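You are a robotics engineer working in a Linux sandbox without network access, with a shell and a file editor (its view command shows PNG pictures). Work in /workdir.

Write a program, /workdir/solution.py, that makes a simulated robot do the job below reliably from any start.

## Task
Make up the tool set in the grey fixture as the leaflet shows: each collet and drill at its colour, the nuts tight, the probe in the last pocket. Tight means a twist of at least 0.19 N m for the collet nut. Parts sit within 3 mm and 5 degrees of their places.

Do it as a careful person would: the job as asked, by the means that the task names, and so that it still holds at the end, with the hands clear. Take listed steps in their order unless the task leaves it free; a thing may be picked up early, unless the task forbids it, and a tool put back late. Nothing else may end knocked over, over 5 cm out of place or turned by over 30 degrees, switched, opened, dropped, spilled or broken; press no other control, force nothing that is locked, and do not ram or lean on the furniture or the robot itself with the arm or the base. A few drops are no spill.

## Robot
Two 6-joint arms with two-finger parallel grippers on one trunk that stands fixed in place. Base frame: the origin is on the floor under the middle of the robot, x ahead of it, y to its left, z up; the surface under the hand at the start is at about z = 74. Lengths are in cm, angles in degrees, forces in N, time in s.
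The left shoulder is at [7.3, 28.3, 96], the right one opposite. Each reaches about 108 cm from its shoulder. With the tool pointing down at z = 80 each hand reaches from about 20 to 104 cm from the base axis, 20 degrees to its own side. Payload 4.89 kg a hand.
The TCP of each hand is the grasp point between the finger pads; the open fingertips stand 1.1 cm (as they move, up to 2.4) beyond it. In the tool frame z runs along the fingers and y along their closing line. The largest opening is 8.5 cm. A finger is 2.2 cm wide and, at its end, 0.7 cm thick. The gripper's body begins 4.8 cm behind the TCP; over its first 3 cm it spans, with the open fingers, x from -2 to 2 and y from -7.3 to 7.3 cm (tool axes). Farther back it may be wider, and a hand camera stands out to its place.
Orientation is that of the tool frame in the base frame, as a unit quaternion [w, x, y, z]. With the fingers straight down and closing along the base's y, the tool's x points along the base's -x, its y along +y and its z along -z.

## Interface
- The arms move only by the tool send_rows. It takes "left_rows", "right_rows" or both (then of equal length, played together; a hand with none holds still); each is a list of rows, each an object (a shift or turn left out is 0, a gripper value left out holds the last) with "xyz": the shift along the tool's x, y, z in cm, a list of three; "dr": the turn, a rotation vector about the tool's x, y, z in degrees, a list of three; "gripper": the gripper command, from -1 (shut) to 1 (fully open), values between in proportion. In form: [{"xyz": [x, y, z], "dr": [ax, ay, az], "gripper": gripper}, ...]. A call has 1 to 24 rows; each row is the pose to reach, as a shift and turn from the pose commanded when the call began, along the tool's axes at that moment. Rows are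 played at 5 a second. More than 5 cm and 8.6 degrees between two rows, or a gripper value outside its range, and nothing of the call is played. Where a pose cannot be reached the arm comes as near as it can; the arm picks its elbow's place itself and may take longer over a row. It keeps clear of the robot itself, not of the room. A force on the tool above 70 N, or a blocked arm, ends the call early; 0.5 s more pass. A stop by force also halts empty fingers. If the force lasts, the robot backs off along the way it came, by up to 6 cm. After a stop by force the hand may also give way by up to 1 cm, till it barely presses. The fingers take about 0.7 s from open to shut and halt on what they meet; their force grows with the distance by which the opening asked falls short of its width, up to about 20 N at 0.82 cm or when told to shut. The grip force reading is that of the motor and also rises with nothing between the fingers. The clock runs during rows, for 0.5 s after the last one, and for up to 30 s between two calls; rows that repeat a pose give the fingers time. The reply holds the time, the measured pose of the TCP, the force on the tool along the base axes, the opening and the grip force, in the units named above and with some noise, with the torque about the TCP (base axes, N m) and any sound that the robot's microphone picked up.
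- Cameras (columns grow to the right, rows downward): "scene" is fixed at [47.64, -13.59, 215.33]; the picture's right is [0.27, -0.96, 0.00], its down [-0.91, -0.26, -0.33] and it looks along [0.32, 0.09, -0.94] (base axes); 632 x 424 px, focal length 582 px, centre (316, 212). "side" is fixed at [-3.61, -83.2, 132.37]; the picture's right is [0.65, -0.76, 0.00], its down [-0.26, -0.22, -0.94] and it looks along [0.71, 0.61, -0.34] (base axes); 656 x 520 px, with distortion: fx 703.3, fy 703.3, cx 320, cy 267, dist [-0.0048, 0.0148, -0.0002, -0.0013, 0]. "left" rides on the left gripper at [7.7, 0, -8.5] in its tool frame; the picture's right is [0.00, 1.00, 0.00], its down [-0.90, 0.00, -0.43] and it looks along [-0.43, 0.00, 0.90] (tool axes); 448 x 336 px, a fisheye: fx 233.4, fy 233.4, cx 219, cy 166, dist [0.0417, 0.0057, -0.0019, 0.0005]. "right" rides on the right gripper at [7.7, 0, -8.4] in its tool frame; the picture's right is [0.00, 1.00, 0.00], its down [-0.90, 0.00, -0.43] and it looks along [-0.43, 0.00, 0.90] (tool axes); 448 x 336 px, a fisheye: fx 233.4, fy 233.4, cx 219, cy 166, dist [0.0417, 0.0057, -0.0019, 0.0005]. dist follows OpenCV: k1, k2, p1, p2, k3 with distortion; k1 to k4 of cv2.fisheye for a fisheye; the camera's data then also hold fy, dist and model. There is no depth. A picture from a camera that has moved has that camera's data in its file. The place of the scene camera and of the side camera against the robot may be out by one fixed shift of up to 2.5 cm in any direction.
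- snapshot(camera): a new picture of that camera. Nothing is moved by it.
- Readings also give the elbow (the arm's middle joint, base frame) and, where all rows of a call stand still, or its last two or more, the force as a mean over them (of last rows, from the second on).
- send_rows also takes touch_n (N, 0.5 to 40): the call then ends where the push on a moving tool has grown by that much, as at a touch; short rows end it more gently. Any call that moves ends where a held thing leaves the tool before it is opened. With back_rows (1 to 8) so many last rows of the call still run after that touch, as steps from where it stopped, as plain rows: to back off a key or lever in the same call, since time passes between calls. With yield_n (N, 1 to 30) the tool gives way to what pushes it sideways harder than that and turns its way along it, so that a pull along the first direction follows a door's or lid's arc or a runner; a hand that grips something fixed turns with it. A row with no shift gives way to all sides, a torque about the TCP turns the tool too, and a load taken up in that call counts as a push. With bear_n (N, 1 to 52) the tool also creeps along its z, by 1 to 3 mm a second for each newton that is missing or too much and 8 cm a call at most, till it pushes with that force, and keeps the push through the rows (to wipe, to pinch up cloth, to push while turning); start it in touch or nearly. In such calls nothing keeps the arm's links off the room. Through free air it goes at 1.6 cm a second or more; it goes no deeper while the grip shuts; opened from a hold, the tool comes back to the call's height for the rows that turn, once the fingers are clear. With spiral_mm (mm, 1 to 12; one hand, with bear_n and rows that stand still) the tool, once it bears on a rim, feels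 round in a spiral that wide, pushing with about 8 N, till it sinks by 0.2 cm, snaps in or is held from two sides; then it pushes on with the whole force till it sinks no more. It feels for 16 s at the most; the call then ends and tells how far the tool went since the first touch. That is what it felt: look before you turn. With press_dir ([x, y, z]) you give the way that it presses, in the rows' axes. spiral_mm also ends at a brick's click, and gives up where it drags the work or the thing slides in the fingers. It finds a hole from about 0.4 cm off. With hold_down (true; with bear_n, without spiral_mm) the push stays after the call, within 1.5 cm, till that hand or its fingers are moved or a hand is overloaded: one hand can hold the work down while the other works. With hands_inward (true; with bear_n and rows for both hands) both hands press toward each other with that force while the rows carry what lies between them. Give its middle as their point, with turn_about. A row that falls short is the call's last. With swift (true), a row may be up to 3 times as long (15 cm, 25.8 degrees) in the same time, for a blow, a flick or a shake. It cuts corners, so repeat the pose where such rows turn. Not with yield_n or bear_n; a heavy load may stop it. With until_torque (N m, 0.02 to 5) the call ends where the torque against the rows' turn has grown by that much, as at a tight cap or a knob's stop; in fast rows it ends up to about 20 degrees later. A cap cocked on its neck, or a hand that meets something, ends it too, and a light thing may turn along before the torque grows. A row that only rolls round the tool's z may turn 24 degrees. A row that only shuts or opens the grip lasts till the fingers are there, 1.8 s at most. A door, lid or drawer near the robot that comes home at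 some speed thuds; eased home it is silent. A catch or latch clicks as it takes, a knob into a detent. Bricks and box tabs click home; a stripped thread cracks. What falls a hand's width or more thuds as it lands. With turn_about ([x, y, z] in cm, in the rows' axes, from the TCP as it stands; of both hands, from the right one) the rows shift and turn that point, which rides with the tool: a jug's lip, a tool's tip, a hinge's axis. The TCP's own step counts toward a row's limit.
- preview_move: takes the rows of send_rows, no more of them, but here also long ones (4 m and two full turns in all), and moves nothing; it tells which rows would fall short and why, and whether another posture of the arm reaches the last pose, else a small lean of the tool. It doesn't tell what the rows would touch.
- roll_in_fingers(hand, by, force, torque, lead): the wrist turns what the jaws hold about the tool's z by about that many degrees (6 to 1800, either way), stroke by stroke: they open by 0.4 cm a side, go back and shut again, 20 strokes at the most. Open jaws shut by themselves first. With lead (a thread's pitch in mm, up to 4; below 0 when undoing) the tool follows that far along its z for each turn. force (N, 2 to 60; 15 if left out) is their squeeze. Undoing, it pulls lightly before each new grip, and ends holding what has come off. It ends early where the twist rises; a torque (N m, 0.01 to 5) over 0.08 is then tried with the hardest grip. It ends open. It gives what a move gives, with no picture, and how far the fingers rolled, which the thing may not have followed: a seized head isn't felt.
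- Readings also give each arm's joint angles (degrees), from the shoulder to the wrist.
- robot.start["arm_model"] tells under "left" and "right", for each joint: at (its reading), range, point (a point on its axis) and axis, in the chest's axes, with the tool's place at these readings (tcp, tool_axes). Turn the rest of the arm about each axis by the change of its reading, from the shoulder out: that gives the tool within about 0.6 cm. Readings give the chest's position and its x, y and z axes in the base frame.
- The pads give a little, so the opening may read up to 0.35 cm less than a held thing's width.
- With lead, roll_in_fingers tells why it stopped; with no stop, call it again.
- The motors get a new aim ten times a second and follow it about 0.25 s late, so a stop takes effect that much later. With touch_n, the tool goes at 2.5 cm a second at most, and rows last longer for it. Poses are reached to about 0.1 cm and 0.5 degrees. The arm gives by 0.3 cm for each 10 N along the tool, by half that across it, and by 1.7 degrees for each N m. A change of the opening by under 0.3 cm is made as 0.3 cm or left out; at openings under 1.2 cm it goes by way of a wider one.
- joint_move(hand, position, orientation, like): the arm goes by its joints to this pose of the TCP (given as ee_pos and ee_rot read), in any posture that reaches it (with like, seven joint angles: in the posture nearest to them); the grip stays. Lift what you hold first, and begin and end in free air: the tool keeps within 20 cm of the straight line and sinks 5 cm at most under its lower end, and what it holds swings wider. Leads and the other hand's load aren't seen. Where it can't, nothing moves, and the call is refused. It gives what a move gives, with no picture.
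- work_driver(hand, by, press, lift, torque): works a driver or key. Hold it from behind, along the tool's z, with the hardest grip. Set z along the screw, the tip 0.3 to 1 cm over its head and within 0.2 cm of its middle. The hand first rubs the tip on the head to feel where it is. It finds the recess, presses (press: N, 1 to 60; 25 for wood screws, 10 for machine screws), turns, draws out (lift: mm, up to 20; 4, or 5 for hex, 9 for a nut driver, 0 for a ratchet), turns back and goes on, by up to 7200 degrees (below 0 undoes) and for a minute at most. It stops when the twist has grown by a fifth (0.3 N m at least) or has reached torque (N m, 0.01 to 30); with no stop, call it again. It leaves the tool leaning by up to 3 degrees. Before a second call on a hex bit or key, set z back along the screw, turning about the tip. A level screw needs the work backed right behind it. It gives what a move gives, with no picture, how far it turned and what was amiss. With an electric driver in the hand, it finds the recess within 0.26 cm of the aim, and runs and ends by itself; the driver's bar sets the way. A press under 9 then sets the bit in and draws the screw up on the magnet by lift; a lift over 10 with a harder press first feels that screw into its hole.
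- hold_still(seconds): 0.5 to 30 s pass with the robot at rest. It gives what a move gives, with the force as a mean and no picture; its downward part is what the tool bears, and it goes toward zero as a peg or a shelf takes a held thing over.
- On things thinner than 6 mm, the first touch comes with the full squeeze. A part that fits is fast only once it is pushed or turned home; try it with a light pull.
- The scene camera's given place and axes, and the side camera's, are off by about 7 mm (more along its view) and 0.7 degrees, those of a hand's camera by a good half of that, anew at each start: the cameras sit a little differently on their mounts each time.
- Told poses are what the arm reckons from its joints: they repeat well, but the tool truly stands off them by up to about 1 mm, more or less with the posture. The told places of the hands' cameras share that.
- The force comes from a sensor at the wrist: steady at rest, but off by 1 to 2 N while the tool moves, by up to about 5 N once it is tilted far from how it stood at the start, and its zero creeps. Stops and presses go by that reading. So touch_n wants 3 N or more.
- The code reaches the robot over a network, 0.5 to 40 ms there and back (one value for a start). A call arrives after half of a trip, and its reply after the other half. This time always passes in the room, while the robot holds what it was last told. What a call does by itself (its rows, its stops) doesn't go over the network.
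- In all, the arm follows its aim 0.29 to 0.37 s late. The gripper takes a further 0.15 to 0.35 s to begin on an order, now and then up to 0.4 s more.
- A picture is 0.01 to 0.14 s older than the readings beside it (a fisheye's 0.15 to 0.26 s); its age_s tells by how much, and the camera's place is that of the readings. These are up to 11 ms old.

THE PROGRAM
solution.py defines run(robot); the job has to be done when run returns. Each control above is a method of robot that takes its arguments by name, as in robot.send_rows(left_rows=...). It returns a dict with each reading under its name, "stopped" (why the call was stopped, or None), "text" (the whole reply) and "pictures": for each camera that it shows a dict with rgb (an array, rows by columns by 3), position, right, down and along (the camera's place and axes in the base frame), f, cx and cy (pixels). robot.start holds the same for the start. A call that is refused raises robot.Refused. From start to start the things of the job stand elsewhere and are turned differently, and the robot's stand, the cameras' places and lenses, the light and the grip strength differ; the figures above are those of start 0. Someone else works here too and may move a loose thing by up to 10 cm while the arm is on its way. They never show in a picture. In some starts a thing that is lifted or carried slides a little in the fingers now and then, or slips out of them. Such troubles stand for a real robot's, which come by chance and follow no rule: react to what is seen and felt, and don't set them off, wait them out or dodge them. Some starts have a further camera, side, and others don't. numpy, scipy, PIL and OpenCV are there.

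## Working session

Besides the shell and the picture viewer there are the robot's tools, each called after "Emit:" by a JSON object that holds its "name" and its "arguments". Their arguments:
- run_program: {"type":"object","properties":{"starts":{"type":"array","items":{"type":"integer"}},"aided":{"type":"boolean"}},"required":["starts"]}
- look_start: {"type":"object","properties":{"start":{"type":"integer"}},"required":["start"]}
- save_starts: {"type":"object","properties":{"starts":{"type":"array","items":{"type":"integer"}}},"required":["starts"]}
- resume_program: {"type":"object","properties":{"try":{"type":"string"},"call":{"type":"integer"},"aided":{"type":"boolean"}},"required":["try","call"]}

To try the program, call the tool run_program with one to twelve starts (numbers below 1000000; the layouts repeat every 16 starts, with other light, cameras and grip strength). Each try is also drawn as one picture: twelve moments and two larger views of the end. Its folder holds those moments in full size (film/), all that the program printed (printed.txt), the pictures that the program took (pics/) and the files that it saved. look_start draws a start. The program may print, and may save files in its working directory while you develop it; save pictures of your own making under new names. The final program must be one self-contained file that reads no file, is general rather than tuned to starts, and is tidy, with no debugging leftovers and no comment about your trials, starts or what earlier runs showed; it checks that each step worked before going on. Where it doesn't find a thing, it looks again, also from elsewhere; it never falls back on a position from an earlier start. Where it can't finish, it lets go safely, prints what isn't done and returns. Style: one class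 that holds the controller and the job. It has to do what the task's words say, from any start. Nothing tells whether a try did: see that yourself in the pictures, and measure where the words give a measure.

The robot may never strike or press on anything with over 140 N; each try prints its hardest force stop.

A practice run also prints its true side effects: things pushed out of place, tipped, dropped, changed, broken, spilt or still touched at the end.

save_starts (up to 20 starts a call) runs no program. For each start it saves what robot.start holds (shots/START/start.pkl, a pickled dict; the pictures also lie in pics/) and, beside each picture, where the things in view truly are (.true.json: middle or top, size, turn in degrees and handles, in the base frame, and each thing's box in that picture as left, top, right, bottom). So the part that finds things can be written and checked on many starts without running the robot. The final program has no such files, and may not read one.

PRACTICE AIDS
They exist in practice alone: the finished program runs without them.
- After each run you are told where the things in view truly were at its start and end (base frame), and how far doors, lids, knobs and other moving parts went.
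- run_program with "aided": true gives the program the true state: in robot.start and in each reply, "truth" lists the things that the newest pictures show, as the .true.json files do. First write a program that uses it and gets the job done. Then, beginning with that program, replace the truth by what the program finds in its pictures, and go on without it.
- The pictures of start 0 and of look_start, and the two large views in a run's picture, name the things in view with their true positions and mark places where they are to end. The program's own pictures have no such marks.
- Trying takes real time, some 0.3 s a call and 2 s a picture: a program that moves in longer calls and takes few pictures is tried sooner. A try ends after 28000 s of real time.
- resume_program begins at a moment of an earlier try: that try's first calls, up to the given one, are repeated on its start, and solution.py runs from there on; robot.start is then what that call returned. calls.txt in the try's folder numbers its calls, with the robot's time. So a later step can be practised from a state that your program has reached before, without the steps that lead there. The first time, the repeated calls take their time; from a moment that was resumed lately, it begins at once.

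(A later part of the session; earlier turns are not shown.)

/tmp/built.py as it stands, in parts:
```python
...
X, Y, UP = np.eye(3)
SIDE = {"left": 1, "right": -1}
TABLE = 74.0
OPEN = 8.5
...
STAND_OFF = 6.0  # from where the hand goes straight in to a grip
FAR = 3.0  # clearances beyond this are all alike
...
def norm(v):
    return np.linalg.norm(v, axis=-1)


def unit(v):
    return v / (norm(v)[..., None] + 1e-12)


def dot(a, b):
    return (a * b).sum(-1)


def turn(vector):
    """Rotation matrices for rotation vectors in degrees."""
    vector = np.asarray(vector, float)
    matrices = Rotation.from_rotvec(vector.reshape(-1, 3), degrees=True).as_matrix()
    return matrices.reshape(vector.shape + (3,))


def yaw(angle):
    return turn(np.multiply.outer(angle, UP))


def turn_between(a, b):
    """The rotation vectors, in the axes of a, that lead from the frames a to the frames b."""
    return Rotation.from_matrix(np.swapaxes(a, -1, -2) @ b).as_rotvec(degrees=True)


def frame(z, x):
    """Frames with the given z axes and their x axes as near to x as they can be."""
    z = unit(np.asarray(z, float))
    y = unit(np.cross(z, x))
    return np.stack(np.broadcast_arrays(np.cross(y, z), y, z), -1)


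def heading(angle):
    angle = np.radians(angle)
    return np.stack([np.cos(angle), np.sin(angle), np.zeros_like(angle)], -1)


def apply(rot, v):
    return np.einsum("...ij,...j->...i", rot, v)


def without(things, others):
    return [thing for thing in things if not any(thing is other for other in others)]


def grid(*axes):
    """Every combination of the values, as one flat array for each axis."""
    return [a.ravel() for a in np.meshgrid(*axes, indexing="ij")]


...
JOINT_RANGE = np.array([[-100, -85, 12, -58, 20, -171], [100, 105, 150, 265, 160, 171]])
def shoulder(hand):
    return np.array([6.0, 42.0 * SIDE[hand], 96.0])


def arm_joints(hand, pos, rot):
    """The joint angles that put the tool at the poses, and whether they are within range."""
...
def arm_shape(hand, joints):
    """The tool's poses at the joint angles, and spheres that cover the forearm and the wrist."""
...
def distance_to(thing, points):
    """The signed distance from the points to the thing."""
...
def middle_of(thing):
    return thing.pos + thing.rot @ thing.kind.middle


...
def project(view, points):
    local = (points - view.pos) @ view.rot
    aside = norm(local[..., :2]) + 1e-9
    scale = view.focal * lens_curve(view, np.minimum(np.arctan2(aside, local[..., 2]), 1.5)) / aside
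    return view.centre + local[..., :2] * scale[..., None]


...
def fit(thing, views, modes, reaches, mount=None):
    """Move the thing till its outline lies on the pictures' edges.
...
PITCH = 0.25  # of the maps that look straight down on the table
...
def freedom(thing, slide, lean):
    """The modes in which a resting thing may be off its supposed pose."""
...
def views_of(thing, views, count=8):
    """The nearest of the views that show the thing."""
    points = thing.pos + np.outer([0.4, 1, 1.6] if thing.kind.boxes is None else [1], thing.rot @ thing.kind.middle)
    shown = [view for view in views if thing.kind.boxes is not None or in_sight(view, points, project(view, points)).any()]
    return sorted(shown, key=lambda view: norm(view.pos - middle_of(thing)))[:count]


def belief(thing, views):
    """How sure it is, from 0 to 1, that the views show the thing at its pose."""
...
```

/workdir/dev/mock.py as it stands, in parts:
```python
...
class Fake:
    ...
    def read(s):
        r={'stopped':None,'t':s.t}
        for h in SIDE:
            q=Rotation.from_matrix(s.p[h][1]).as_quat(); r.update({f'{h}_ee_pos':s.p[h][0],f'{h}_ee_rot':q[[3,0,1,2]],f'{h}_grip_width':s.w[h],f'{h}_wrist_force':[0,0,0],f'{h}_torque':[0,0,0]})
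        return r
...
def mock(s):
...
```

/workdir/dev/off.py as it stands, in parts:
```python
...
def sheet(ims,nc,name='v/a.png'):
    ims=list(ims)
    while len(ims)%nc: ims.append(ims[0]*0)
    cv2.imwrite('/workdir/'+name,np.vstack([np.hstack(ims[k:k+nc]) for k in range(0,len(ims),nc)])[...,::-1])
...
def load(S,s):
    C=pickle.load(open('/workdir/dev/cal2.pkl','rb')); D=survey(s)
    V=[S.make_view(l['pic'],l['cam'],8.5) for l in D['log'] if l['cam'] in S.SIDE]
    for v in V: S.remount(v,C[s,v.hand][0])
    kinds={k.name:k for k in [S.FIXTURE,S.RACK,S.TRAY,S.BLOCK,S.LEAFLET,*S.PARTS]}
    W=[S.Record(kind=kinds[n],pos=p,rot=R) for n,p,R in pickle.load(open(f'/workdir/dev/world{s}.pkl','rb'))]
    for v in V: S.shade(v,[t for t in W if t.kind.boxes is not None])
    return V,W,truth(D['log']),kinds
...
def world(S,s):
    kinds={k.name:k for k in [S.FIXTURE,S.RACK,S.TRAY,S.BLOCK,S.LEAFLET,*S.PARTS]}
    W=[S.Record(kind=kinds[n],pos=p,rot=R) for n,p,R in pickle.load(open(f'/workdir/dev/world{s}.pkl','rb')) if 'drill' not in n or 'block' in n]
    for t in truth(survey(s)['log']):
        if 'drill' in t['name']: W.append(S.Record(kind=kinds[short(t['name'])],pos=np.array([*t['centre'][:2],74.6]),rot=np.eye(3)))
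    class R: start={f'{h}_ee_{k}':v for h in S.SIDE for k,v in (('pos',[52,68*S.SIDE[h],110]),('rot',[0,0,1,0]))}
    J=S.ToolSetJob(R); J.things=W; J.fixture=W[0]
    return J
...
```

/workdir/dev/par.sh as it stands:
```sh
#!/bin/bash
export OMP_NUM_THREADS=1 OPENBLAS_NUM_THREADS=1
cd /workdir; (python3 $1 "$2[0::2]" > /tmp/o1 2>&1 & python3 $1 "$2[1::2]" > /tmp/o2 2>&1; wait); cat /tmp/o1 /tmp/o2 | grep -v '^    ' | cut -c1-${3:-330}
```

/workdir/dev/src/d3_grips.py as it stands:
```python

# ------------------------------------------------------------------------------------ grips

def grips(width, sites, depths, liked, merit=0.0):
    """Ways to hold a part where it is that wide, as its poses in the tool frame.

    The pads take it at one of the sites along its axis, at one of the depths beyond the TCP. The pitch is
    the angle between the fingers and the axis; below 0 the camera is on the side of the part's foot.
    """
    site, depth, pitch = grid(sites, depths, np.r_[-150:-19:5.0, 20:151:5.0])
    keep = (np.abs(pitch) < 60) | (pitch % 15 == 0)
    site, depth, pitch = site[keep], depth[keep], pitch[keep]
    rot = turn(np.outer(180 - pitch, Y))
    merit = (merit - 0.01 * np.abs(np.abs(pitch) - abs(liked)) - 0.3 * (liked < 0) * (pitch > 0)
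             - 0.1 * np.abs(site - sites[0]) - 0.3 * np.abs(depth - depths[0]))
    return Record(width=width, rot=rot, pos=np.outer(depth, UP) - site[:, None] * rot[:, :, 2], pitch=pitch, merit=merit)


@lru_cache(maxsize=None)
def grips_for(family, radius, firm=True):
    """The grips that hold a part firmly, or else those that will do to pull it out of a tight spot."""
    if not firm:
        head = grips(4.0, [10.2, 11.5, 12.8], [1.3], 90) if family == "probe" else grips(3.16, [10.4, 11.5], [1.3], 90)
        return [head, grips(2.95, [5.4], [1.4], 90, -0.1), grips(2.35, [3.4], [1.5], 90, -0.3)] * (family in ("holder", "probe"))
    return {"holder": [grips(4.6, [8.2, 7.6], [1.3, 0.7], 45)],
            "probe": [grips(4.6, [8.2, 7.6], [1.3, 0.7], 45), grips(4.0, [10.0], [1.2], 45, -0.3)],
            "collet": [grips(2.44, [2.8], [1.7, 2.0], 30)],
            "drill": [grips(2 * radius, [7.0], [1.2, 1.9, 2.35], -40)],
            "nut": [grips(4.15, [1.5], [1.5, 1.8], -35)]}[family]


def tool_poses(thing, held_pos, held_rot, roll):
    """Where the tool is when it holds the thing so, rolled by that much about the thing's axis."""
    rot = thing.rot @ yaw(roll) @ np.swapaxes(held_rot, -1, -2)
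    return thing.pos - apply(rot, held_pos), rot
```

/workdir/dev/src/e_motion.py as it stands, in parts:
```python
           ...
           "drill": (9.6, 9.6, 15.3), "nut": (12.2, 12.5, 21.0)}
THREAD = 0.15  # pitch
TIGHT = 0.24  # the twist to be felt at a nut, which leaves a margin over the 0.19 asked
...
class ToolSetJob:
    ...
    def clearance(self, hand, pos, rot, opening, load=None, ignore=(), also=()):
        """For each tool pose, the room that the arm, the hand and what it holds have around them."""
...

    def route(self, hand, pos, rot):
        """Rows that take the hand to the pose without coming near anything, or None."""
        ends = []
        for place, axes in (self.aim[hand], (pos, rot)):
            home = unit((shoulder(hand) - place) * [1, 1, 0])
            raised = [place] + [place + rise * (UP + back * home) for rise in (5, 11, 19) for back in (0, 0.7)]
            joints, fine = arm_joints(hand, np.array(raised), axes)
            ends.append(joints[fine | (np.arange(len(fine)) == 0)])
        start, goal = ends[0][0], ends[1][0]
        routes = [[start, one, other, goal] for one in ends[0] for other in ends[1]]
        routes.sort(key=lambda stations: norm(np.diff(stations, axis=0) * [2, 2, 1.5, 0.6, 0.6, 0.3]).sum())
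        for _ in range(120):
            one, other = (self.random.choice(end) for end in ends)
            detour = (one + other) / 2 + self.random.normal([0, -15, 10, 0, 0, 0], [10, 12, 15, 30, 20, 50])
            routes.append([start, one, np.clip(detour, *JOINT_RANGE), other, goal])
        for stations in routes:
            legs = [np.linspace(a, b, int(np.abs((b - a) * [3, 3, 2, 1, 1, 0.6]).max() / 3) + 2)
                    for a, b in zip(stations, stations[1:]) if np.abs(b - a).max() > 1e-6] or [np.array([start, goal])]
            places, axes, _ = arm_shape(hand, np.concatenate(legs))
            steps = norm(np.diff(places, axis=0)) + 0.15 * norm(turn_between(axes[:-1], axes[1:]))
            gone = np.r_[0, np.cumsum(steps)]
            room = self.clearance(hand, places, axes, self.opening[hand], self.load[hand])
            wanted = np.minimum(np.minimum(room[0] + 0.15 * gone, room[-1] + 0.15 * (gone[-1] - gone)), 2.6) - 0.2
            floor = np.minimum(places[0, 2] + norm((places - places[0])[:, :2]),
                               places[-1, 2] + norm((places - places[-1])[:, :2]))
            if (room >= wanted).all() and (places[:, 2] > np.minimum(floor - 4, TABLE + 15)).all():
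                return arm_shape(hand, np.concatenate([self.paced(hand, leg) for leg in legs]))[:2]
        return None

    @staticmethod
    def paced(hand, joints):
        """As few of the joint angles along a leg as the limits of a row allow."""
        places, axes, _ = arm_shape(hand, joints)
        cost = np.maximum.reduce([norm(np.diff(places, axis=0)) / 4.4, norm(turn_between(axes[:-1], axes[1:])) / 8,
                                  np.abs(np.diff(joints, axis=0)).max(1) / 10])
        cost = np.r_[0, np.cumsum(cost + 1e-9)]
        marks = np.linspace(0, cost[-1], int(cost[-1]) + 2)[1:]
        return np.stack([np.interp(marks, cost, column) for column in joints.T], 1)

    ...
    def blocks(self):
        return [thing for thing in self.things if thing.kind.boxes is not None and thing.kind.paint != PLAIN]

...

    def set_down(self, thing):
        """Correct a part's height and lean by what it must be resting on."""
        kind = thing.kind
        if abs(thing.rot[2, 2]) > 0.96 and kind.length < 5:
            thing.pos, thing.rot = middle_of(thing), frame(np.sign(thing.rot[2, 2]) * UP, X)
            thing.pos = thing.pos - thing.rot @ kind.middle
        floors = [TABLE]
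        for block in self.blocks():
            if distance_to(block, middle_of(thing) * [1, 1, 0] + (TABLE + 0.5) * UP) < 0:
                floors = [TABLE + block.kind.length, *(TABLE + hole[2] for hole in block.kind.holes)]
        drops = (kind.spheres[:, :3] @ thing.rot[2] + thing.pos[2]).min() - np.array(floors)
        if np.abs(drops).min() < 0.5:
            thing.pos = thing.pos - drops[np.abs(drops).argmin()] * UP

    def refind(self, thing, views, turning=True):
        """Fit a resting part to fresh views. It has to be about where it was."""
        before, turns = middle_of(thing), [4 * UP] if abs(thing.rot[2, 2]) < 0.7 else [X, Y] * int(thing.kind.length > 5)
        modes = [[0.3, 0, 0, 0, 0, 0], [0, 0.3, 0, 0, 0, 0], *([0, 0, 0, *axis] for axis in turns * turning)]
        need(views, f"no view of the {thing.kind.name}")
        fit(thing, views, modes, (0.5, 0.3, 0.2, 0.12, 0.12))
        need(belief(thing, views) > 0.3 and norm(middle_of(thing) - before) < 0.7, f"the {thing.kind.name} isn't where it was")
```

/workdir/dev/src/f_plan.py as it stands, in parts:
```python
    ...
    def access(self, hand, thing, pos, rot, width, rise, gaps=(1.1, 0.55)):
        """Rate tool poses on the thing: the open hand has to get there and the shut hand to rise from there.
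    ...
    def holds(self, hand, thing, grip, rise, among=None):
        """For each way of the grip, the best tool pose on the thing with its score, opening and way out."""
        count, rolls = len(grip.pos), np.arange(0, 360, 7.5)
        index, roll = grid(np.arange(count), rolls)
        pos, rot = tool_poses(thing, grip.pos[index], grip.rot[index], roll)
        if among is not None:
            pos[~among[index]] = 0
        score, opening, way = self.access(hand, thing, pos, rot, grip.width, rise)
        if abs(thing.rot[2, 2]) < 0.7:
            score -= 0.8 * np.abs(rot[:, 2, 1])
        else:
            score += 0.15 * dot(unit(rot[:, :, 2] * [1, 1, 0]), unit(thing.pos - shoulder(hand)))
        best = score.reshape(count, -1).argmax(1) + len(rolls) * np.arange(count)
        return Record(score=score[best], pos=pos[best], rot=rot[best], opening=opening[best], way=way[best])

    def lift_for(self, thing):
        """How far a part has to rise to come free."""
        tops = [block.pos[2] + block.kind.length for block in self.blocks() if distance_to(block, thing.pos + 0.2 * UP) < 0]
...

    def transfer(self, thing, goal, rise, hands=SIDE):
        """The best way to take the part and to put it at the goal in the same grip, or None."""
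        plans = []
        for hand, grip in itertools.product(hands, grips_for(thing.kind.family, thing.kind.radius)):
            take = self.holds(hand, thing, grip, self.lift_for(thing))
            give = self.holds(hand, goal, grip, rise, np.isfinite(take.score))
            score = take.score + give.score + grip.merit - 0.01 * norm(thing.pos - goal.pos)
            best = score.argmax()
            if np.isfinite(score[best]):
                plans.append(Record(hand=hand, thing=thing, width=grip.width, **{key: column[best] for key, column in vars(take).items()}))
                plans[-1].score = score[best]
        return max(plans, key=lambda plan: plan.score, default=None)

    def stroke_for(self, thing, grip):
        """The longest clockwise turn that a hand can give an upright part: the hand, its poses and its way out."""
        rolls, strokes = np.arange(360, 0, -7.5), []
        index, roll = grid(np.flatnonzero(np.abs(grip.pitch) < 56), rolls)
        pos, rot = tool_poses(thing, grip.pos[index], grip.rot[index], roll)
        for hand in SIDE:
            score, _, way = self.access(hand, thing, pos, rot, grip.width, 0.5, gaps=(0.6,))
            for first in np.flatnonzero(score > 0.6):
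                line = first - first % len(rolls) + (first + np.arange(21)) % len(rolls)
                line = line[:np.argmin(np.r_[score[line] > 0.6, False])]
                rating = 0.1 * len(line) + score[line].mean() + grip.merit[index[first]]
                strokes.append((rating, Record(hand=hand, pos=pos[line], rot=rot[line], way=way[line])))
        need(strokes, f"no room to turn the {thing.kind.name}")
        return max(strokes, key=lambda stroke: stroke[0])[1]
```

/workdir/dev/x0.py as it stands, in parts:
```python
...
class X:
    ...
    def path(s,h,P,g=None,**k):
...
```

```bash
cd /workdir; python3 - <<'E'
p='dev/src/e_motion.py'; s=open(p).read()
a=s.index("    def route(self"); b=s.index("    @staticmethod\n    def paced")
s=s[:a]+'''    def exits(self, hand, pos, rot):
        """Clear, straight ways up from a pose, as joint angles."""
        home, ways = unit((shoulder(hand) - pos) * [1, 1, 0]), [arm_joints(hand, pos[None], rot)[0]]
        for rise, back in itertools.product((5, 11, 19), (0, 0.7)):
            places = pos + np.linspace(0, rise, rise + 1)[:, None] * (UP + back * home)
            joints, fine = arm_joints(hand, places, rot)
            if fine[1:].all() and np.abs(np.diff(joints, axis=0)).max() < 20:
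                room = self.clearance(hand, places, np.tile(rot, (rise + 1, 1, 1)), self.opening[hand], self.load[hand])
                if room.min() > min(room[0], 1.0) - 0.15:
                    ways.append(joints)
        return ways

    def route(self, hand, pos, rot):
        """Rows that take the hand to the pose without coming near anything, or None."""
        routes = [(one, other, []) for one in self.exits(hand, *self.aim[hand]) for other in self.exits(hand, pos, rot)]
        routes.sort(key=lambda way: norm(np.diff(np.r_[way[0], way[1][::-1]], axis=0) * [2, 2, 1.5, 0.6, 0.6, 0.3]).sum())
        for index in self.random.integers(len(routes), size=150):
            one, other, _ = routes[index]
            detour = (one[-1] + other[-1]) / 2 + self.random.normal([0, -15, 10, 0, 0, 0], [10, 12, 15, 30, 20, 50])
            routes.append((one, other, [np.clip(detour, *JOINT_RANGE)]))
        for one, other, detour in routes:
            stops = [one[-1], *detour, other[-1]]
            legs = [np.linspace(a, b, int(np.abs((b - a) * [3, 3, 2, 1, 1, 0.6]).max() / 3) + 2) for a, b in zip(stops, stops[1:])]
            places, axes, _ = arm_shape(hand, np.concatenate(legs))
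            steps = norm(np.diff(places, axis=0)) + 0.15 * norm(turn_between(axes[:-1], axes[1:]))
            gone = np.r_[0, np.cumsum(steps)]
            room = self.clearance(hand, places, axes, self.opening[hand], self.load[hand])
            wanted = np.minimum(np.minimum(room[0] + 0.15 * gone, room[-1] + 0.15 * (gone[-1] - gone)), 2.6) - 0.2
            floor = np.minimum(places[0, 2] + norm((places - places[0])[:, :2]),
                               places[-1, 2] + norm((places - places[-1])[:, :2]))
            if (room >= wanted).all() and (places[:, 2] > np.minimum(floor - 4, TABLE + 15)).all():
                rows = [self.paced(hand, leg) for leg in (one, *legs, other[::-1]) if len(leg) > 1]
                return arm_shape(hand, np.concatenate(rows))[:2]
        return None

'''+s[b:]
a=s.index("    def set_down(self")
s=s[:a]+'''    def set_down(self, thing):
        """Correct a part's height and lean by what it must be resting on."""
        kind = thing.kind
        if abs(thing.rot[2, 2]) > 0.96 and kind.length < 11:
            thing.pos, thing.rot = middle_of(thing), frame(np.sign(thing.rot[2, 2]) * UP, X)
            thing.pos = thing.pos - thing.rot @ kind.middle
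        floors = [TABLE]
        for block in self.blocks():
            if distance_to(block, middle_of(thing) * [1, 1, 0] + (TABLE + 0.5) * UP) < 0:
                floors = [TABLE + block.kind.length, *(TABLE + hole[2] for hole in block.kind.holes)]
        drops = (kind.spheres[:, :3] @ thing.rot[2] + thing.pos[2]).min() - np.array(floors)
        if np.abs(drops).min() < 0.5:
            thing.pos = thing.pos - drops[np.abs(drops).argmin()] * UP

    def refind(self, thing, views):
        """Fit a resting part closely to fresh views. Returns whether they show it about where it was."""
        if not views:
            return False
        modes = [[*0.3 * X, 0, 0, 0], [*0.3 * Y, 0, 0, 0]]
        if abs(thing.rot[2, 2]) < 0.999 and len(views) > 1:
            fit(thing, views, freedom(thing, 0.5, 5), (0.7, 0.6, 0.5, 0.3, 0.2))
            self.set_down(thing)
        if abs(thing.rot[2, 2]) < 0.7:
            modes.append([0, 0, 0, *4 * UP])
        fit(thing, views, modes, (0.5, 0.3, 0.2, 0.12, 0.12))
        return belief(thing, views) > 0.3
'''
s=s.replace('''THREAD = 0.15  # pitch''','''HOVER = 0.4  # how far a part is lifted to be dragged
THREAD = 0.15  # pitch''')
open(p,'w').write(s)

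open('dev/src/d3_grips.py','w').write('''

# ------------------------------------------------------------------------------------ grips

def grips(width, sites, depths, liked, merit=0.0, skew=0.0):
    """Ways to hold a part where it is that wide, as its poses in the tool frame.

    The pads take it at one of the sites along its axis, at one of the depths beyond the TCP. The pitch is
    the angle between the fingers and the axis; below 0 the camera is on the side of the part's foot. A part
    that lies askew between the pads spans more, and the pads turn it straight.
    """
    site, depth, pitch = grid(sites, depths, np.r_[-150:-19:5.0, 20:151:5.0])
    keep = (np.abs(pitch) < 60) | (pitch % 15 == 0)
    site, depth, pitch = site[keep], depth[keep], pitch[keep]
    rot = turn(np.outer(180 - pitch, Y)) @ turn(skew * X)
    merit = (merit - 0.01 * np.abs(np.abs(pitch) - abs(liked)) - 0.3 * (liked < 0) * (pitch > 0)
             - 0.1 * np.abs(site - sites[0]) - 0.3 * np.abs(depth - depths[0]) - 0.02 * abs(skew))
    span = (width + 2.2 * np.sin(np.radians(abs(skew)))) / np.cos(np.radians(skew))
    return Record(width=width, span=span, rot=rot, pos=np.outer(depth, UP) - site[:, None] * rot[:, :, 2], pitch=pitch, merit=merit)


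@lru_cache(maxsize=None)
def firm_grips(family, radius):
    """The grips in which a part can be carried."""
    return {"holder": [grips(4.6, [8.2, 7.6], [1.3, 0.7, 1.7], 45)],
            "probe": [grips(4.6, [8.2, 7.6], [1.3, 0.7, 1.7], 45), grips(4.0, [10.0], [1.2, 1.7], 45, -0.3)],
            "collet": [grips(2.44, [2.8], [1.7, 2.0], 30)],
            "drill": [grips(2 * radius, [7.0], [1.2, 1.9, 2.35], -40)],
            "nut": [grips(4.15, [1.5], [1.5, 1.8], -35)]}[family]


@lru_cache(maxsize=None)
def weak_grips(family, radius):
    """The grips that will do to drag a lying part out of a tight spot."""
    shank = [(4.6, [7.9]), (2.95, [5.4]), (2.35, [3.4]), (1.9, [1.8]), (1.1, [-0.2])]
    zones = {"holder": [*shank, (3.16, [10.2, 11.5, 12.6])], "probe": [*shank, (4.0, [10.2, 11.5, 12.8])],
             "collet": [(2.44, [2.8]), (2.05, [0.2])], "drill": [(2 * radius, [0.5, 4.0, 8.0])], "nut": [(4.15, [1.1])]}
    return [grips(width, sites, [1.5, 1.9], 90, -0.05 * abs(sites[0] - 8), skew)
            for width, sites in zones[family] for skew in (0, -12, 12, -24, 24)]


def turning_grip(kind):
    """The grip for a part that stands at its station."""
    width, site, depth = {"holder": (3.16, 10.6, 1.3), "probe": (4.0, 11.2, 1.3), "collet": (2.44, 3.6, 1.8),
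                          "drill": (2 * kind.radius, 7.5, 1.5), "nut": (4.15, 1.3, 1.6)}[kind.family]
    return grips(width, [site], [depth], 35)


def tool_poses(thing, held_pos, held_rot, roll):
    """Where the tool is when it holds the thing so, rolled by that much about the thing's axis."""
    rot = thing.rot @ yaw(roll) @ np.swapaxes(held_rot, -1, -2)
    return thing.pos - apply(rot, held_pos), rot


def one_of(options, index, **facts):
    """One row out of a record of columns."""
    return Record(**{**{name: column[index] for name, column in vars(options).items()}, **facts})
''')

p='dev/src/f_plan.py'; s=open(p).read()
s=s.replace("grips_for(","firm_grips(").replace("self.access(hand, thing, pos, rot, grip.width, rise)","self.access(hand, thing, pos, rot, grip.span, rise)")
s=s.replace('''                plans.append(Record(hand=hand, thing=thing, width=grip.width, **{key: column[best] for key, column in vars(take).items()}))
                plans[-1].score = score[best]
''','''                plans.append(one_of(take, best, hand=hand, thing=thing, width=grip.width, score=score[best]))
''')
s=s.replace('''    def stroke_for(self''','''    def best_grip(self, thing):
        """How well the part can be lifted at best, and by which hand."""
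        options = []
        for hand, grip in itertools.product(SIDE, firm_grips(thing.kind.family, thing.kind.radius)):
            score = self.holds(hand, thing, grip, self.lift_for(thing)).score
            options.append(((score - 0.004 * np.abs(np.abs(grip.pitch) - 90)).max(), hand))
        return max(options)

    def inland(self, points):
        """How far the points are from the edge of the table as it was seen."""
        overview = self.overview
        cells = np.clip((points - overview.corner)[..., :2] / PITCH, 0, np.array(overview.shape) - 1).astype(int)
        table = np.pad(overview.table[1:-1, 1:-1], 1).astype(np.uint8)
        return PITCH * cv2.distanceTransform(table, cv2.DIST_L2, 3)[cells[..., 0], cells[..., 1]]

    def free_spots(self, thing, goal):
        """Poses lying on the bare table with room around them, the handiest for the goal first."""
        kind = thing.kind
        x, y, angle = grid(np.arange(-30, 12, 3.0), np.arange(-66, 67, 3.0), np.arange(0, 360, 20.0))
        middles = self.fixture.pos + np.c_[x, y, np.full(len(x), kind.radius)]
        axes = heading(angle)
        line = middles[:, None] + np.linspace(-0.5, 0.5, 5)[:, None] * kind.length * axes[:, None]
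        room = np.min([np.minimum(distance_to(other, line), distance_to(other, line + 2 * FAR * UP)).min(1)
                       for other in without(self.things, [thing])], axis=0)
        home = np.where(middles[:, 1:2] > goal.pos[1], shoulder("left"), shoulder("right")) - middles
        cost = (0.02 * norm(middles - middle_of(thing)) + 0.02 * norm(middles - goal.pos) + 0.03 * np.abs(norm(home) - 80)
                - dot(axes, unit(home)) - 0.35 * np.minimum(room - kind.radius, 5))
        fine = np.flatnonzero((self.inland(line).min(1) > 6) & (room > kind.radius + 2))
        cost = cost[fine] + 0.1 * self.random.random(len(fine))
        for _ in range(min(25, len(fine))):
            best = fine[cost.argmin()]
            cost += 0.6 * (norm(middles[fine] - middles[best]) < 7) + 9 * (fine == best)
            rot = frame(axes[best], UP)
            yield Record(kind=kind, rot=rot, pos=middles[best] - rot @ kind.middle)

    def slides_for(self, thing):
        """The clear slides of a lying part over the table, as shifts and turns, rated by how handy they leave it."""
        kind, axis = thing.kind, unit(thing.rot[:, 2] * [1, 1, 0])
        steps = np.array([0, 1, 2, 4, 6, 9, 12, -1, -2, -4, -6, -9, -12])
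        along, across, angle = grid(np.arange(-18, 19, 2.0), steps, 6.0 * steps)
        slides = Record(shift=np.outer(along, axis) + np.outer(across, np.cross(UP, axis)), angle=angle)
        least = None
        for share in SHARES:
            pos, rot = slid(thing, slides, share, thing.pos, thing.rot)
            room = self.room(kind.spheres[:, :3] @ np.swapaxes(rot, -1, -2) + pos[:, None], 0, [thing])
            least = min(room[0], 0.3) - 0.1 if least is None else least
            slides = one_of(slides, room > max(least, 0.3 * share))
        ends = [slid(thing, slides, 1, thing.pos + end * thing.rot[:, 2], thing.rot)[0] for end in (0, kind.length)]
        slides = one_of(slides, np.minimum(*map(self.inland, ends)) > 3)
        grip, handy = firm_grips(kind.family, kind.radius)[0], np.full(len(slides.angle), -2 * FAR)
        lying = Record(pos=thing.pos, rot=frame(thing.rot[:, 2], UP))
        for hand, pitch in itertools.product(SIDE, (-135, -105, -75, -45, 45, 75, 105, 135)):
            index = np.argmax(grip.pitch == pitch)
            pos, rot = slid(thing, slides, 1, *tool_poses(lying, grip.pos[index], grip.rot[index], 180.0 * (pitch > 0)))
            joints, fine = arm_joints(hand, pos, rot)
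            room = self.clearance(hand, pos[fine], rot[fine], OPEN, ignore=[thing]) + 0.03 * np.minimum(joints[fine, 2] - 40, 0)
            handy[fine] = np.maximum(handy[fine], np.minimum(room, 1.0))
        slides.rating = 2 * handy - 0.04 * norm(slides.shift) - 0.008 * np.abs(slides.angle)
        return one_of(slides, np.argsort(-slides.rating)[:300])

    def drag_for(self, thing, hands=SIDE):
        """The best weak grip on a lying part together with the slide to give it, or None."""
        slides, plans = self.slides_for(thing), []
        for hand, grip in itertools.product(hands, weak_grips(thing.kind.family, thing.kind.radius)):
            take = self.holds(hand, thing, grip, HOVER)
            take.score += grip.merit
            plans += [one_of(take, index, hand=hand, thing=thing, width=grip.width, slide=None)
                      for index in np.argsort(-take.score)[:8:3] if np.isfinite(take.score[index])]
        plans = sorted(plans, key=lambda plan: -plan.score)[:30]
        for plan in plans:
            left = slides
            for share, back in [(1, STAND_OFF), (1, 3), (1, 0), *((share, 0) for share in SHARES[1:-1])]:
                pos, rot = slid(thing, left, share, plan.pos + back * plan.way, plan.rot)
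                room = self.clearance(plan.hand, pos, rot, plan.opening if share == 1 else plan.width, ignore=[thing])
                left = one_of(left, arm_joints(plan.hand, pos, rot)[1] & (room > 0.25))
            if len(left.rating):
                plan.slide, plan.score = one_of(left, 0), 0.5 * plan.score + left.rating[0]
        return max((plan for plan in plans if plan.slide), key=lambda plan: plan.score, default=None)

    def stroke_for(self''')
open(p,'w').write(s)
p='dev/src/d3_grips.py'; s=open(p).read()
s=s.replace('''def one_of(''','''def slid(thing, slides, share, pos, rot):
    """Where a pose that rides with the thing is after a share of the slides."""
    spin, middle = yaw(share * slides.angle), middle_of(thing)
    return middle + apply(spin, pos - middle) + np.expand_dims(share, -1) * slides.shift + HOVER * UP, spin @ rot


def one_of(''').replace('''------ grips

''','''------ grips

HOVER = 0.4  # how far a part is lifted to be dragged
SHARES = np.r_[0, 0.03, np.linspace(0.07, 1, 14)]  # where along a slide it is checked


''').replace('"""One row out of a record of columns."""','"""The chosen rows out of a record of columns."""')
open(p,'w').write(s)
p='dev/src/e_motion.py'; s=open(p).read()
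s=s.replace('''HOVER = 0.4  # how far a part is lifted to be dragged\n''','')
open(p,'w').write(s)
E
cat > /tmp/t.py <<'E'
import sys; sys.path.insert(0,'/workdir/dev')
from mock import *
H=[(0, 6), (0, 9), (0, 15), (1, 16), (2, 16), (3, 6), (3, 11), (3, 17), (4, 7), (4, 10), (7, 9), (7, 15), (7, 17), (9, 9), (10, 15), (11, 11), (12, 11), (13, 9), (13, 10), (14, 10), (15, 6), (15, 10)]
for k in eval(sys.argv[1]):
    s,i=H[k]
    J,R,st=mock(s); t=J.things[i]; t0=time.time(); o=[]; c=middle_of(t)[:2].round()
    for n in range(4):
        b=J.best_grip(t); o.append(f'grip {b[0]:.1f}')
        if b[0]>0.5: break
        p=J.drag_for(t)
        if p is None: o.append('NONE'); break
        site=(p.pos+1.5*p.rot[:,2]-t.pos)@t.rot[:,2]
        o.append(f'[{p.hand[0]} w{p.width} site{site:.0f} skew{np.degrees(np.arcsin(p.rot[:,1]@t.rot[:,2])):.0f} roll{np.degrees(np.arcsin(p.rot[2,1])):.0f} o{p.opening-p.width:.1f} {p.slide.shift[:2].round()} {p.slide.angle:.0f} r{p.slide.rating:.1f} s{p.score:.1f}]')
        t.pos,t.rot=slid(t,p.slide,1,t.pos,t.rot); t.pos=t.pos-HOVER*UP; J.set_down(t)
    print(s,t.kind.name,c,f'{time.time()-t0:.0f}s',*o,flush=True)
E
time dev/par.sh /tmp/t.py "range(22)" 500
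```

```text
0 holder [106.  30.] 0s grip 0.6
0 holder [ 88. -27.] 32s grip -inf [r w1.1 site-0 skew-0 roll22 o2.2 [-0. -1.] -6 r-12.1 s-11.7] grip -inf [r w3.16 site13 skew0 roll15 o2.2 [0. 0.] 0 r-12.0 s-11.6] grip -inf [r w3.16 site13 skew0 roll15 o2.2 [0. 0.] 0 r-12.0 s-11.6] grip -inf [r w3.16 site13 skew0 roll15 o2.2 [0. 0.] 0 r-12.0 s-11.6]
2 holder [91. 17.] 34s grip -inf [l w1.9 site2 skew-0 roll23 o2.2 [ 2. -1.] 0 r-12.1 s-11.8] grip -inf [l w1.1 site-0 skew-0 roll0 o2.2 [-0.  0.] 0 r-12.0 s-11.7] grip -inf [l w1.1 site-0 skew-0 roll0 o2.2 [-0.  0.] 0 r-12.0 s-11.7] grip -inf [l w1.1 site-0 skew-0 roll0 o2.2 [-0.  0.] 0 r-12.0 s-11.7]
3 holder [ 77. -49.] 4s grip -inf NONE
4 holder [101.  21.] 36s grip -inf [l w3.16 site11 skew-0 roll22 o2.2 [ 1. -0.] 0 r-12.0 s-11.7] grip -inf [l w3.16 site11 skew-0 roll22 o2.2 [0. 0.] 0 r-12.0 s-11.6] grip -inf [l w3.16 site11 skew-0 roll22 o2.2 [0. 0.] 0 r-12.0 s-11.6] grip -inf [l w3.16 site11 skew-0 roll22 o2.2 [0. 0.] 0 r-12.0 s-11.6]
7 holder [91. 18.] 6s grip -inf [l w4.6 site8 skew-24 roll7 o3.6 [0. 0.] 6 r-12.0 s-11.7] grip 0.8
7 probe [ 91. -32.] 4s grip -inf NONE
10 holder [89. 21.] 34s grip -inf [l w1.1 site-0 skew-0 roll-0 o2.2 [0. 0.] 0 r-12.0 s-11.6] grip -inf [l w1.1 site-0 skew-0 roll-0 o2.2 [0. 0.] 0 r-12.0 s-11.6] grip -inf [l w1.1 site-0 skew-0 roll-0 o2.2 [0. 0.] 0 r-12.0 s-11.6] grip -inf [l w1.1 site-0 skew-0 roll-0 o2.2 [0. 0.] 0 r-12.0 s-11.6]
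12 probe [ 90. -28.] 40s grip -inf [r w2.35 site3 skew0 roll-0 o2.2 [ 2. -0.] 0 r-12.1 s-11.6] grip -inf [r w2.35 site3 skew0 roll-0 o2.2 [-0.  0.] 0 r-12.0 s-11.5] grip -inf [r w2.35 site3 skew0 roll-0 o2.2 [-0.  0.] 0 r-12.0 s-11.5] grip -inf [r w2.35 site3 skew0 roll-0 o2.2 [-0.  0.] 0 r-12.0 s-11.5]
13 holder [67. 39.] 40s grip -inf [l w1.1 site-0 skew-0 roll-0 o2.2 [0. 0.] 0 r-12.0 s-11.5] grip -inf [l w1.1 site-0 skew-0 roll-0 o2.2 [0. 0.] 0 r-12.0 s-11.5] grip -inf [l w1.1 site-0 skew-0 roll-0 o2.2 [0. 0.] 0 r-12.0 s-11.5] grip -inf [l w1.1 site-0 skew-0 roll-0 o2.2 [0. 0.] 0 r-12.0 s-11.5]
15 probe [104. -25.] 0s grip 0.5
0 holder [94. 24.] 42s grip -inf [l w2.35 site3 skew-0 roll0 o2.2 [ 0. -1.] 0 r-12.0 s-11.5] grip -inf [l w2.35 site3 skew-0 roll0 o2.2 [ 0. -0.] 0 r-12.0 s-11.5] grip -inf [l w2.35 site3 skew-0 roll0 o2.2 [ 0. -0.] 0 r-12.0 s-11.5] grip -inf [l w2.35 site3 skew-0 roll0 o2.2 [ 0. -0.] 0 r-12.0 s-11.5]
1 holder [96. 28.] 29s grip -inf [l w2.35 site4 skew24 roll5 o3.4 [ 2. -0.] 0 r-12.1 s-12.2] grip -inf [l w2.35 site4 skew12 roll-11 o1.6 [-0.  0.] 0 r-12.0 s-12.2] grip -inf [l w2.35 site4 skew12 roll-11 o1.6 [-0.  0.] 0 r-12.0 s-12.2] grip -inf [l w2.35 site4 skew12 roll-11 o1.6 [-0.  0.] 0 r-12.0 s-12.2]
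3 holder [103. -19.] 18s grip -inf [r w3.16 site12 skew-24 roll7 o2.4 [ 0. -3.] 0 r-12.1 s-12.6] grip -inf [r w3.16 site12 skew-24 roll7 o3.5 [0. 0.] 0 r-12.0 s-12.2] grip -inf [r w3.16 site12 skew-24 roll7 o3.5 [0. 0.] 0 r-12.0 s-12.2] grip -inf [r w3.16 site12 skew-24 roll7 o3.5 [0. 0.] 0 r-12.0 s-12.2]
3 probe [ 84. -54.] 5s grip -inf NONE
4 probe [ 96. -24.] 31s grip -inf [r w2.35 site3 skew-0 roll0 o2.2 [0. 1.] 0 r-12.0 s-11.6] grip -inf [r w2.35 site3 skew-0 roll15 o2.2 [-0.  0.] 0 r-12.0 s-11.6] grip -inf [r w2.35 site3 skew-0 roll15 o2.2 [-0.  0.] 0 r-12.0 s-11.6] grip -inf [r w2.35 site3 skew-0 roll15 o2.2 [-0.  0.] 0 r-12.0 s-11.6]
7 holder [71. 18.] 26s grip -inf [l w1.1 site-0 skew-0 roll-0 o2.2 [0. 0.] 0 r-12.0 s-11.5] grip -inf [l w1.1 site-0 skew-0 roll-0 o2.2 [0. 0.] 0 r-12.0 s-11.5] grip -inf [l w1.1 site-0 skew-0 roll-0 o2.2 [0. 0.] 0 r-12.0 s-11.5] grip -inf [l w1.1 site-0 skew-0 roll-0 o2.2 [0. 0.] 0 r-12.0 s-11.5]
9 holder [102.  26.] 22s grip -inf [l w3.16 site13 skew0 roll-22 o2.2 [0. 1.] 0 r-12.0 s-11.9] grip -inf [l w3.16 site13 skew-0 roll-15 o2.2 [-0.  0.] 0 r-12.0 s-11.7] grip -inf [l w3.16 site13 skew-0 roll-15 o2.2 [-0.  0.] 0 r-12.0 s-11.7] grip -inf [l w3.16 site13 skew-0 roll-15 o2.2 [-0.  0.] 0 r-12.0 s-11.7]
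11 probe [ 91. -27.] 37s grip -inf [r w2.35 site3 skew-0 roll0 o2.2 [-0. -1.] 0 r-12.0 s-11.5] grip -inf [r w2.35 site3 skew-0 roll0 o2.2 [-0.  0.] 0 r-12.0 s-11.5] grip -inf [r w2.35 site3 skew-0 roll0 o2.2 [-0.  0.] 0 r-12.0 s-11.5] grip -inf [r w2.35 site3 skew-0 roll0 o2.2 [-0.  0.] 0 r-12.0 s-11.5]
13 holder [102.  24.] 27s grip -inf [l w4.6 site8 skew-12 roll-3 o2.8 [0. 0.] 0 r-12.0 s-11.5] grip -inf [l w4.6 site8 skew-12 roll-3 o2.8 [0. 0.] 0 r-12.0 s-11.5] grip -inf [l w4.6 site8 skew-12 roll-3 o2.8 [0. 0.] 0 r-12.0 s-11.5] grip -inf [l w4.6 site8 skew-12 roll-3 o2.8 [0. 0.] 0 r-12.0 s-11.5]
14 holder [67. 22.] 52s grip 0.5 [l w1.9 site2 skew0 roll0 o2.2 [ 0. -0.] 0 r-12.0 s-11.5] grip 0.5 [l w1.9 site2 skew0 roll0 o2.2 [ 0. -0.] 0 r-12.0 s-11.5] grip 0.5 [l w1.9 site2 skew0 roll0 o2.2 [ 0. -0.] 0 r-12.0 s-11.5] grip 0.5 [l w1.9 site2 skew0 roll0 o2.2 [ 0. -0.] 0 r-12.0 s-11.5]
15 holder [ 74. -21.] 9s grip -inf [r w1.1 site-0 skew-0 roll0 o2.2 [-1.  1.] 0 r-12.0 s-11.5] grip 0.6
real	4m59.713s
user	8m34.234s
sys	0m14.194s
```

```bash
cd /workdir; sed -i 's/180.0 \* (pitch > 0)/180.0 * (pitch < 0)/' dev/src/f_plan.py; time dev/par.sh /tmp/t.py "range(22)" 500
```

```text
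0 holder [106.  30.] 0s grip 0.6
0 holder [ 88. -27.] 7s grip -inf [r w3.16 site11 skew-12 roll22 o1.6 [ 8. -0.] -24 r1.5 s1.6] grip 1.3
2 holder [91. 17.] 9s grip -inf [l w1.9 site2 skew-0 roll23 o2.2 [ 4. -0.] 0 r-1.5 s-1.2] grip 1.0
3 holder [ 77. -49.] 5s grip -inf NONE
4 holder [101.  21.] 18s grip -inf [l w3.16 site11 skew-0 roll22 o2.2 [0. 2.] 24 r-1.6 s-1.2] grip -inf [l w3.16 site11 skew0 roll-15 o2.2 [-1.  2.] 6 r-1.1 s-0.6] grip 1.2
7 holder [91. 18.] 7s grip -inf [l w4.6 site8 skew-24 roll7 o3.6 [ 6. -1.] 12 r1.7 s2.0] grip 1.2
7 probe [ 91. -32.] 5s grip -inf NONE
10 holder [89. 21.] 20s grip -inf [r w1.1 site-0 skew0 roll-0 o2.2 [ 2. -0.] -12 r-2.9 s-2.5] grip -inf [l w3.16 site10 skew-0 roll-15 o2.2 [5. 5.] 12 r1.1 s1.5] grip 1.3
12 probe [ 90. -28.] 11s grip -inf [r w2.35 site3 skew0 roll-0 o2.2 [ 6. -1.] 0 r1.8 s2.3] grip 1.3
13 holder [67. 39.] 10s grip -inf [l w1.1 site-0 skew-0 roll-0 o2.2 [-1.  6.] 0 r1.8 s2.3] grip 1.3
15 probe [104. -25.] 0s grip 0.5
0 holder [94. 24.] 9s grip -inf [l w2.35 site3 skew-0 roll0 o2.2 [4. 0.] 0 r1.2 s1.7] grip 1.3
1 holder [96. 28.] 21s grip -inf [l w2.35 site4 skew24 roll5 o3.4 [ 2. -0.] 0 r-2.4 s-2.6] grip -inf [l w2.35 site4 skew12 roll-11 o1.6 [ 2. -1.] -12 r-2.2 s-2.4] grip 0.1 [l w4.6 site8 skew24 roll-8 o3.6 [4. 0.] -24 r1.6 s1.7] grip 1.2
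3 holder [103. -19.] 10s grip -inf [r w3.16 site12 skew-24 roll7 o2.4 [  2. -17.] -6 r-3.2 s-3.6] grip -inf [r w4.6 site8 skew-24 roll0 o3.6 [ -1. -18.] 0 r0.7 s1.0] grip 1.0
3 probe [ 84. -54.] 5s grip -inf NONE
4 probe [ 96. -24.] 8s grip -inf [r w1.1 site-0 skew0 roll-15 o2.2 [ 6. -0.] -6 r1.7 s1.9] grip 1.2
7 holder [71. 18.] 8s grip -inf [l w1.1 site-0 skew-0 roll-0 o2.2 [-2. -4.] 36 r-0.3 s0.2] grip 1.2
9 holder [102.  26.] 5s grip -inf [l w3.16 site13 skew0 roll-22 o2.2 [1. 4.] -6 r1.8 s1.9] grip 1.3
11 probe [ 91. -27.] 9s grip -inf [r w2.35 site3 skew-0 roll0 o2.2 [ 6. -1.] 0 r1.8 s2.3] grip 1.3
13 holder [102.  24.] 8s grip -inf [l w4.6 site8 skew-12 roll-3 o2.8 [0. 0.] -6 r2.0 s2.4] grip 1.3
14 holder [67. 22.] 14s grip 0.5 [l w1.9 site2 skew0 roll0 o2.2 [-4.  2.] 6 r1.8 s2.3] grip 1.3
15 holder [ 74. -21.] 10s grip -inf [r w3.16 site13 skew-0 roll8 o2.2 [0. 7.] 0 r1.7 s2.2] grip 1.4
real	1m48.173s
user	3m12.522s
sys	0m5.315s
```

```bash
cd /workdir; export OMP_NUM_THREADS=1; cat > /tmp/t2.py <<'E'
import sys; sys.path.insert(0,'/workdir/dev')
from mock import *
ims=[]
for s,i in ((3,17),(7,15)):
    V,W,T,k=load(S,s); J=world(S,s); t=J.things[i]
    print([ (q['name'],q['centre'],q.get('tilt')) for q in T if norm(np.array(q['centre'])-middle_of(t))<14])
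    print([(o.kind.name,o.pos,o.rot[:,2],o.rot[:,0]) for o in J.things if norm(middle_of(o)-middle_of(t))<16])
    for v in views_of(t,V,3):
        c=project(v,middle_of(t)); M=np.array([[3,0,250-3*c[0]],[0,3,250-3*c[1]]])
        ims.append(cv2.warpAffine(np.clip(v.colour*255,0,255).astype('u1'),M,(500,500),flags=cv2.INTER_CUBIC))
sheet(ims,3)
E
python3 /tmp/t2.py
```

```text
[('blue-banded drill', [82.5, -48.0, 79.2], 0), ('collet holder', [76.7, -49.2, 76.2], 90), ('yellow-banded drill', [82.5, -43.0, 79.7], 0), ('setting probe', [83.4, -54.0, 76.6], 81)]
[('drill block', array([ 82.48, -40.46,  74.  ]), array([0., 0., 1.]), array([1., 0., 0.])), ('rack', array([ 85.99, -60.02,  74.  ]), array([0., 0., 1.]), array([ 1., -0.,  0.])), ('holder', array([ 78.23, -43.15,  76.22]), array([-0.25, -0.97, -0.02]), array([-0.  , -0.02,  1.  ])), ('probe', array([ 92.84, -53.71,  74.97]), array([-0.98, -0.03,  0.18]), array([0.18, 0.01, 0.98])), ('blue drill', array([ 82.5, -48. ,  74.6]), array([0., 0., 1.]), array([1., 0., 0.])), ('yellow drill', array([ 82.5, -43. ,  74.6]), array([0., 0., 1.]), array([1., 0., 0.]))]
[('collet holder', [71.3, 18.4, 76.2], 90), ('blue-topped collet', [81.4, 13.2, 75.7], 0), ('yellow-topped collet', [72.7, 9.0, 75.7], 0), ('collet nut', [66.5, 9.1, 75.1], 0)]
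[('rack', array([81.09, 23.92, 74.  ]), array([0., 0., 1.]), array([ 1., -0.,  0.])), ('tray', array([77.53,  4.44, 74.  ]), array([0., 0., 1.]), array([ 1., -0.,  0.])), ('blue collet', array([81.19, 13.1 , 74.08]), array([0.07, 0.  , 1.  ]), array([ 1.  , -0.  , -0.07])), ('nut', array([66.47,  9.03, 73.9 ]), array([0.03, 0.  , 1.  ]), array([ 1.  , -0.  , -0.03])), ('holder', array([65.71, 20.99, 76.14]), array([ 0.91, -0.42, -0.01]), array([ 0.01, -0.  ,  1.  ])), ('yellow collet', array([72.77,  9.02, 74.22]), array([-0.01, -0.02,  1.  ]), array([ 1.  , -0.  ,  0.01]))]
```

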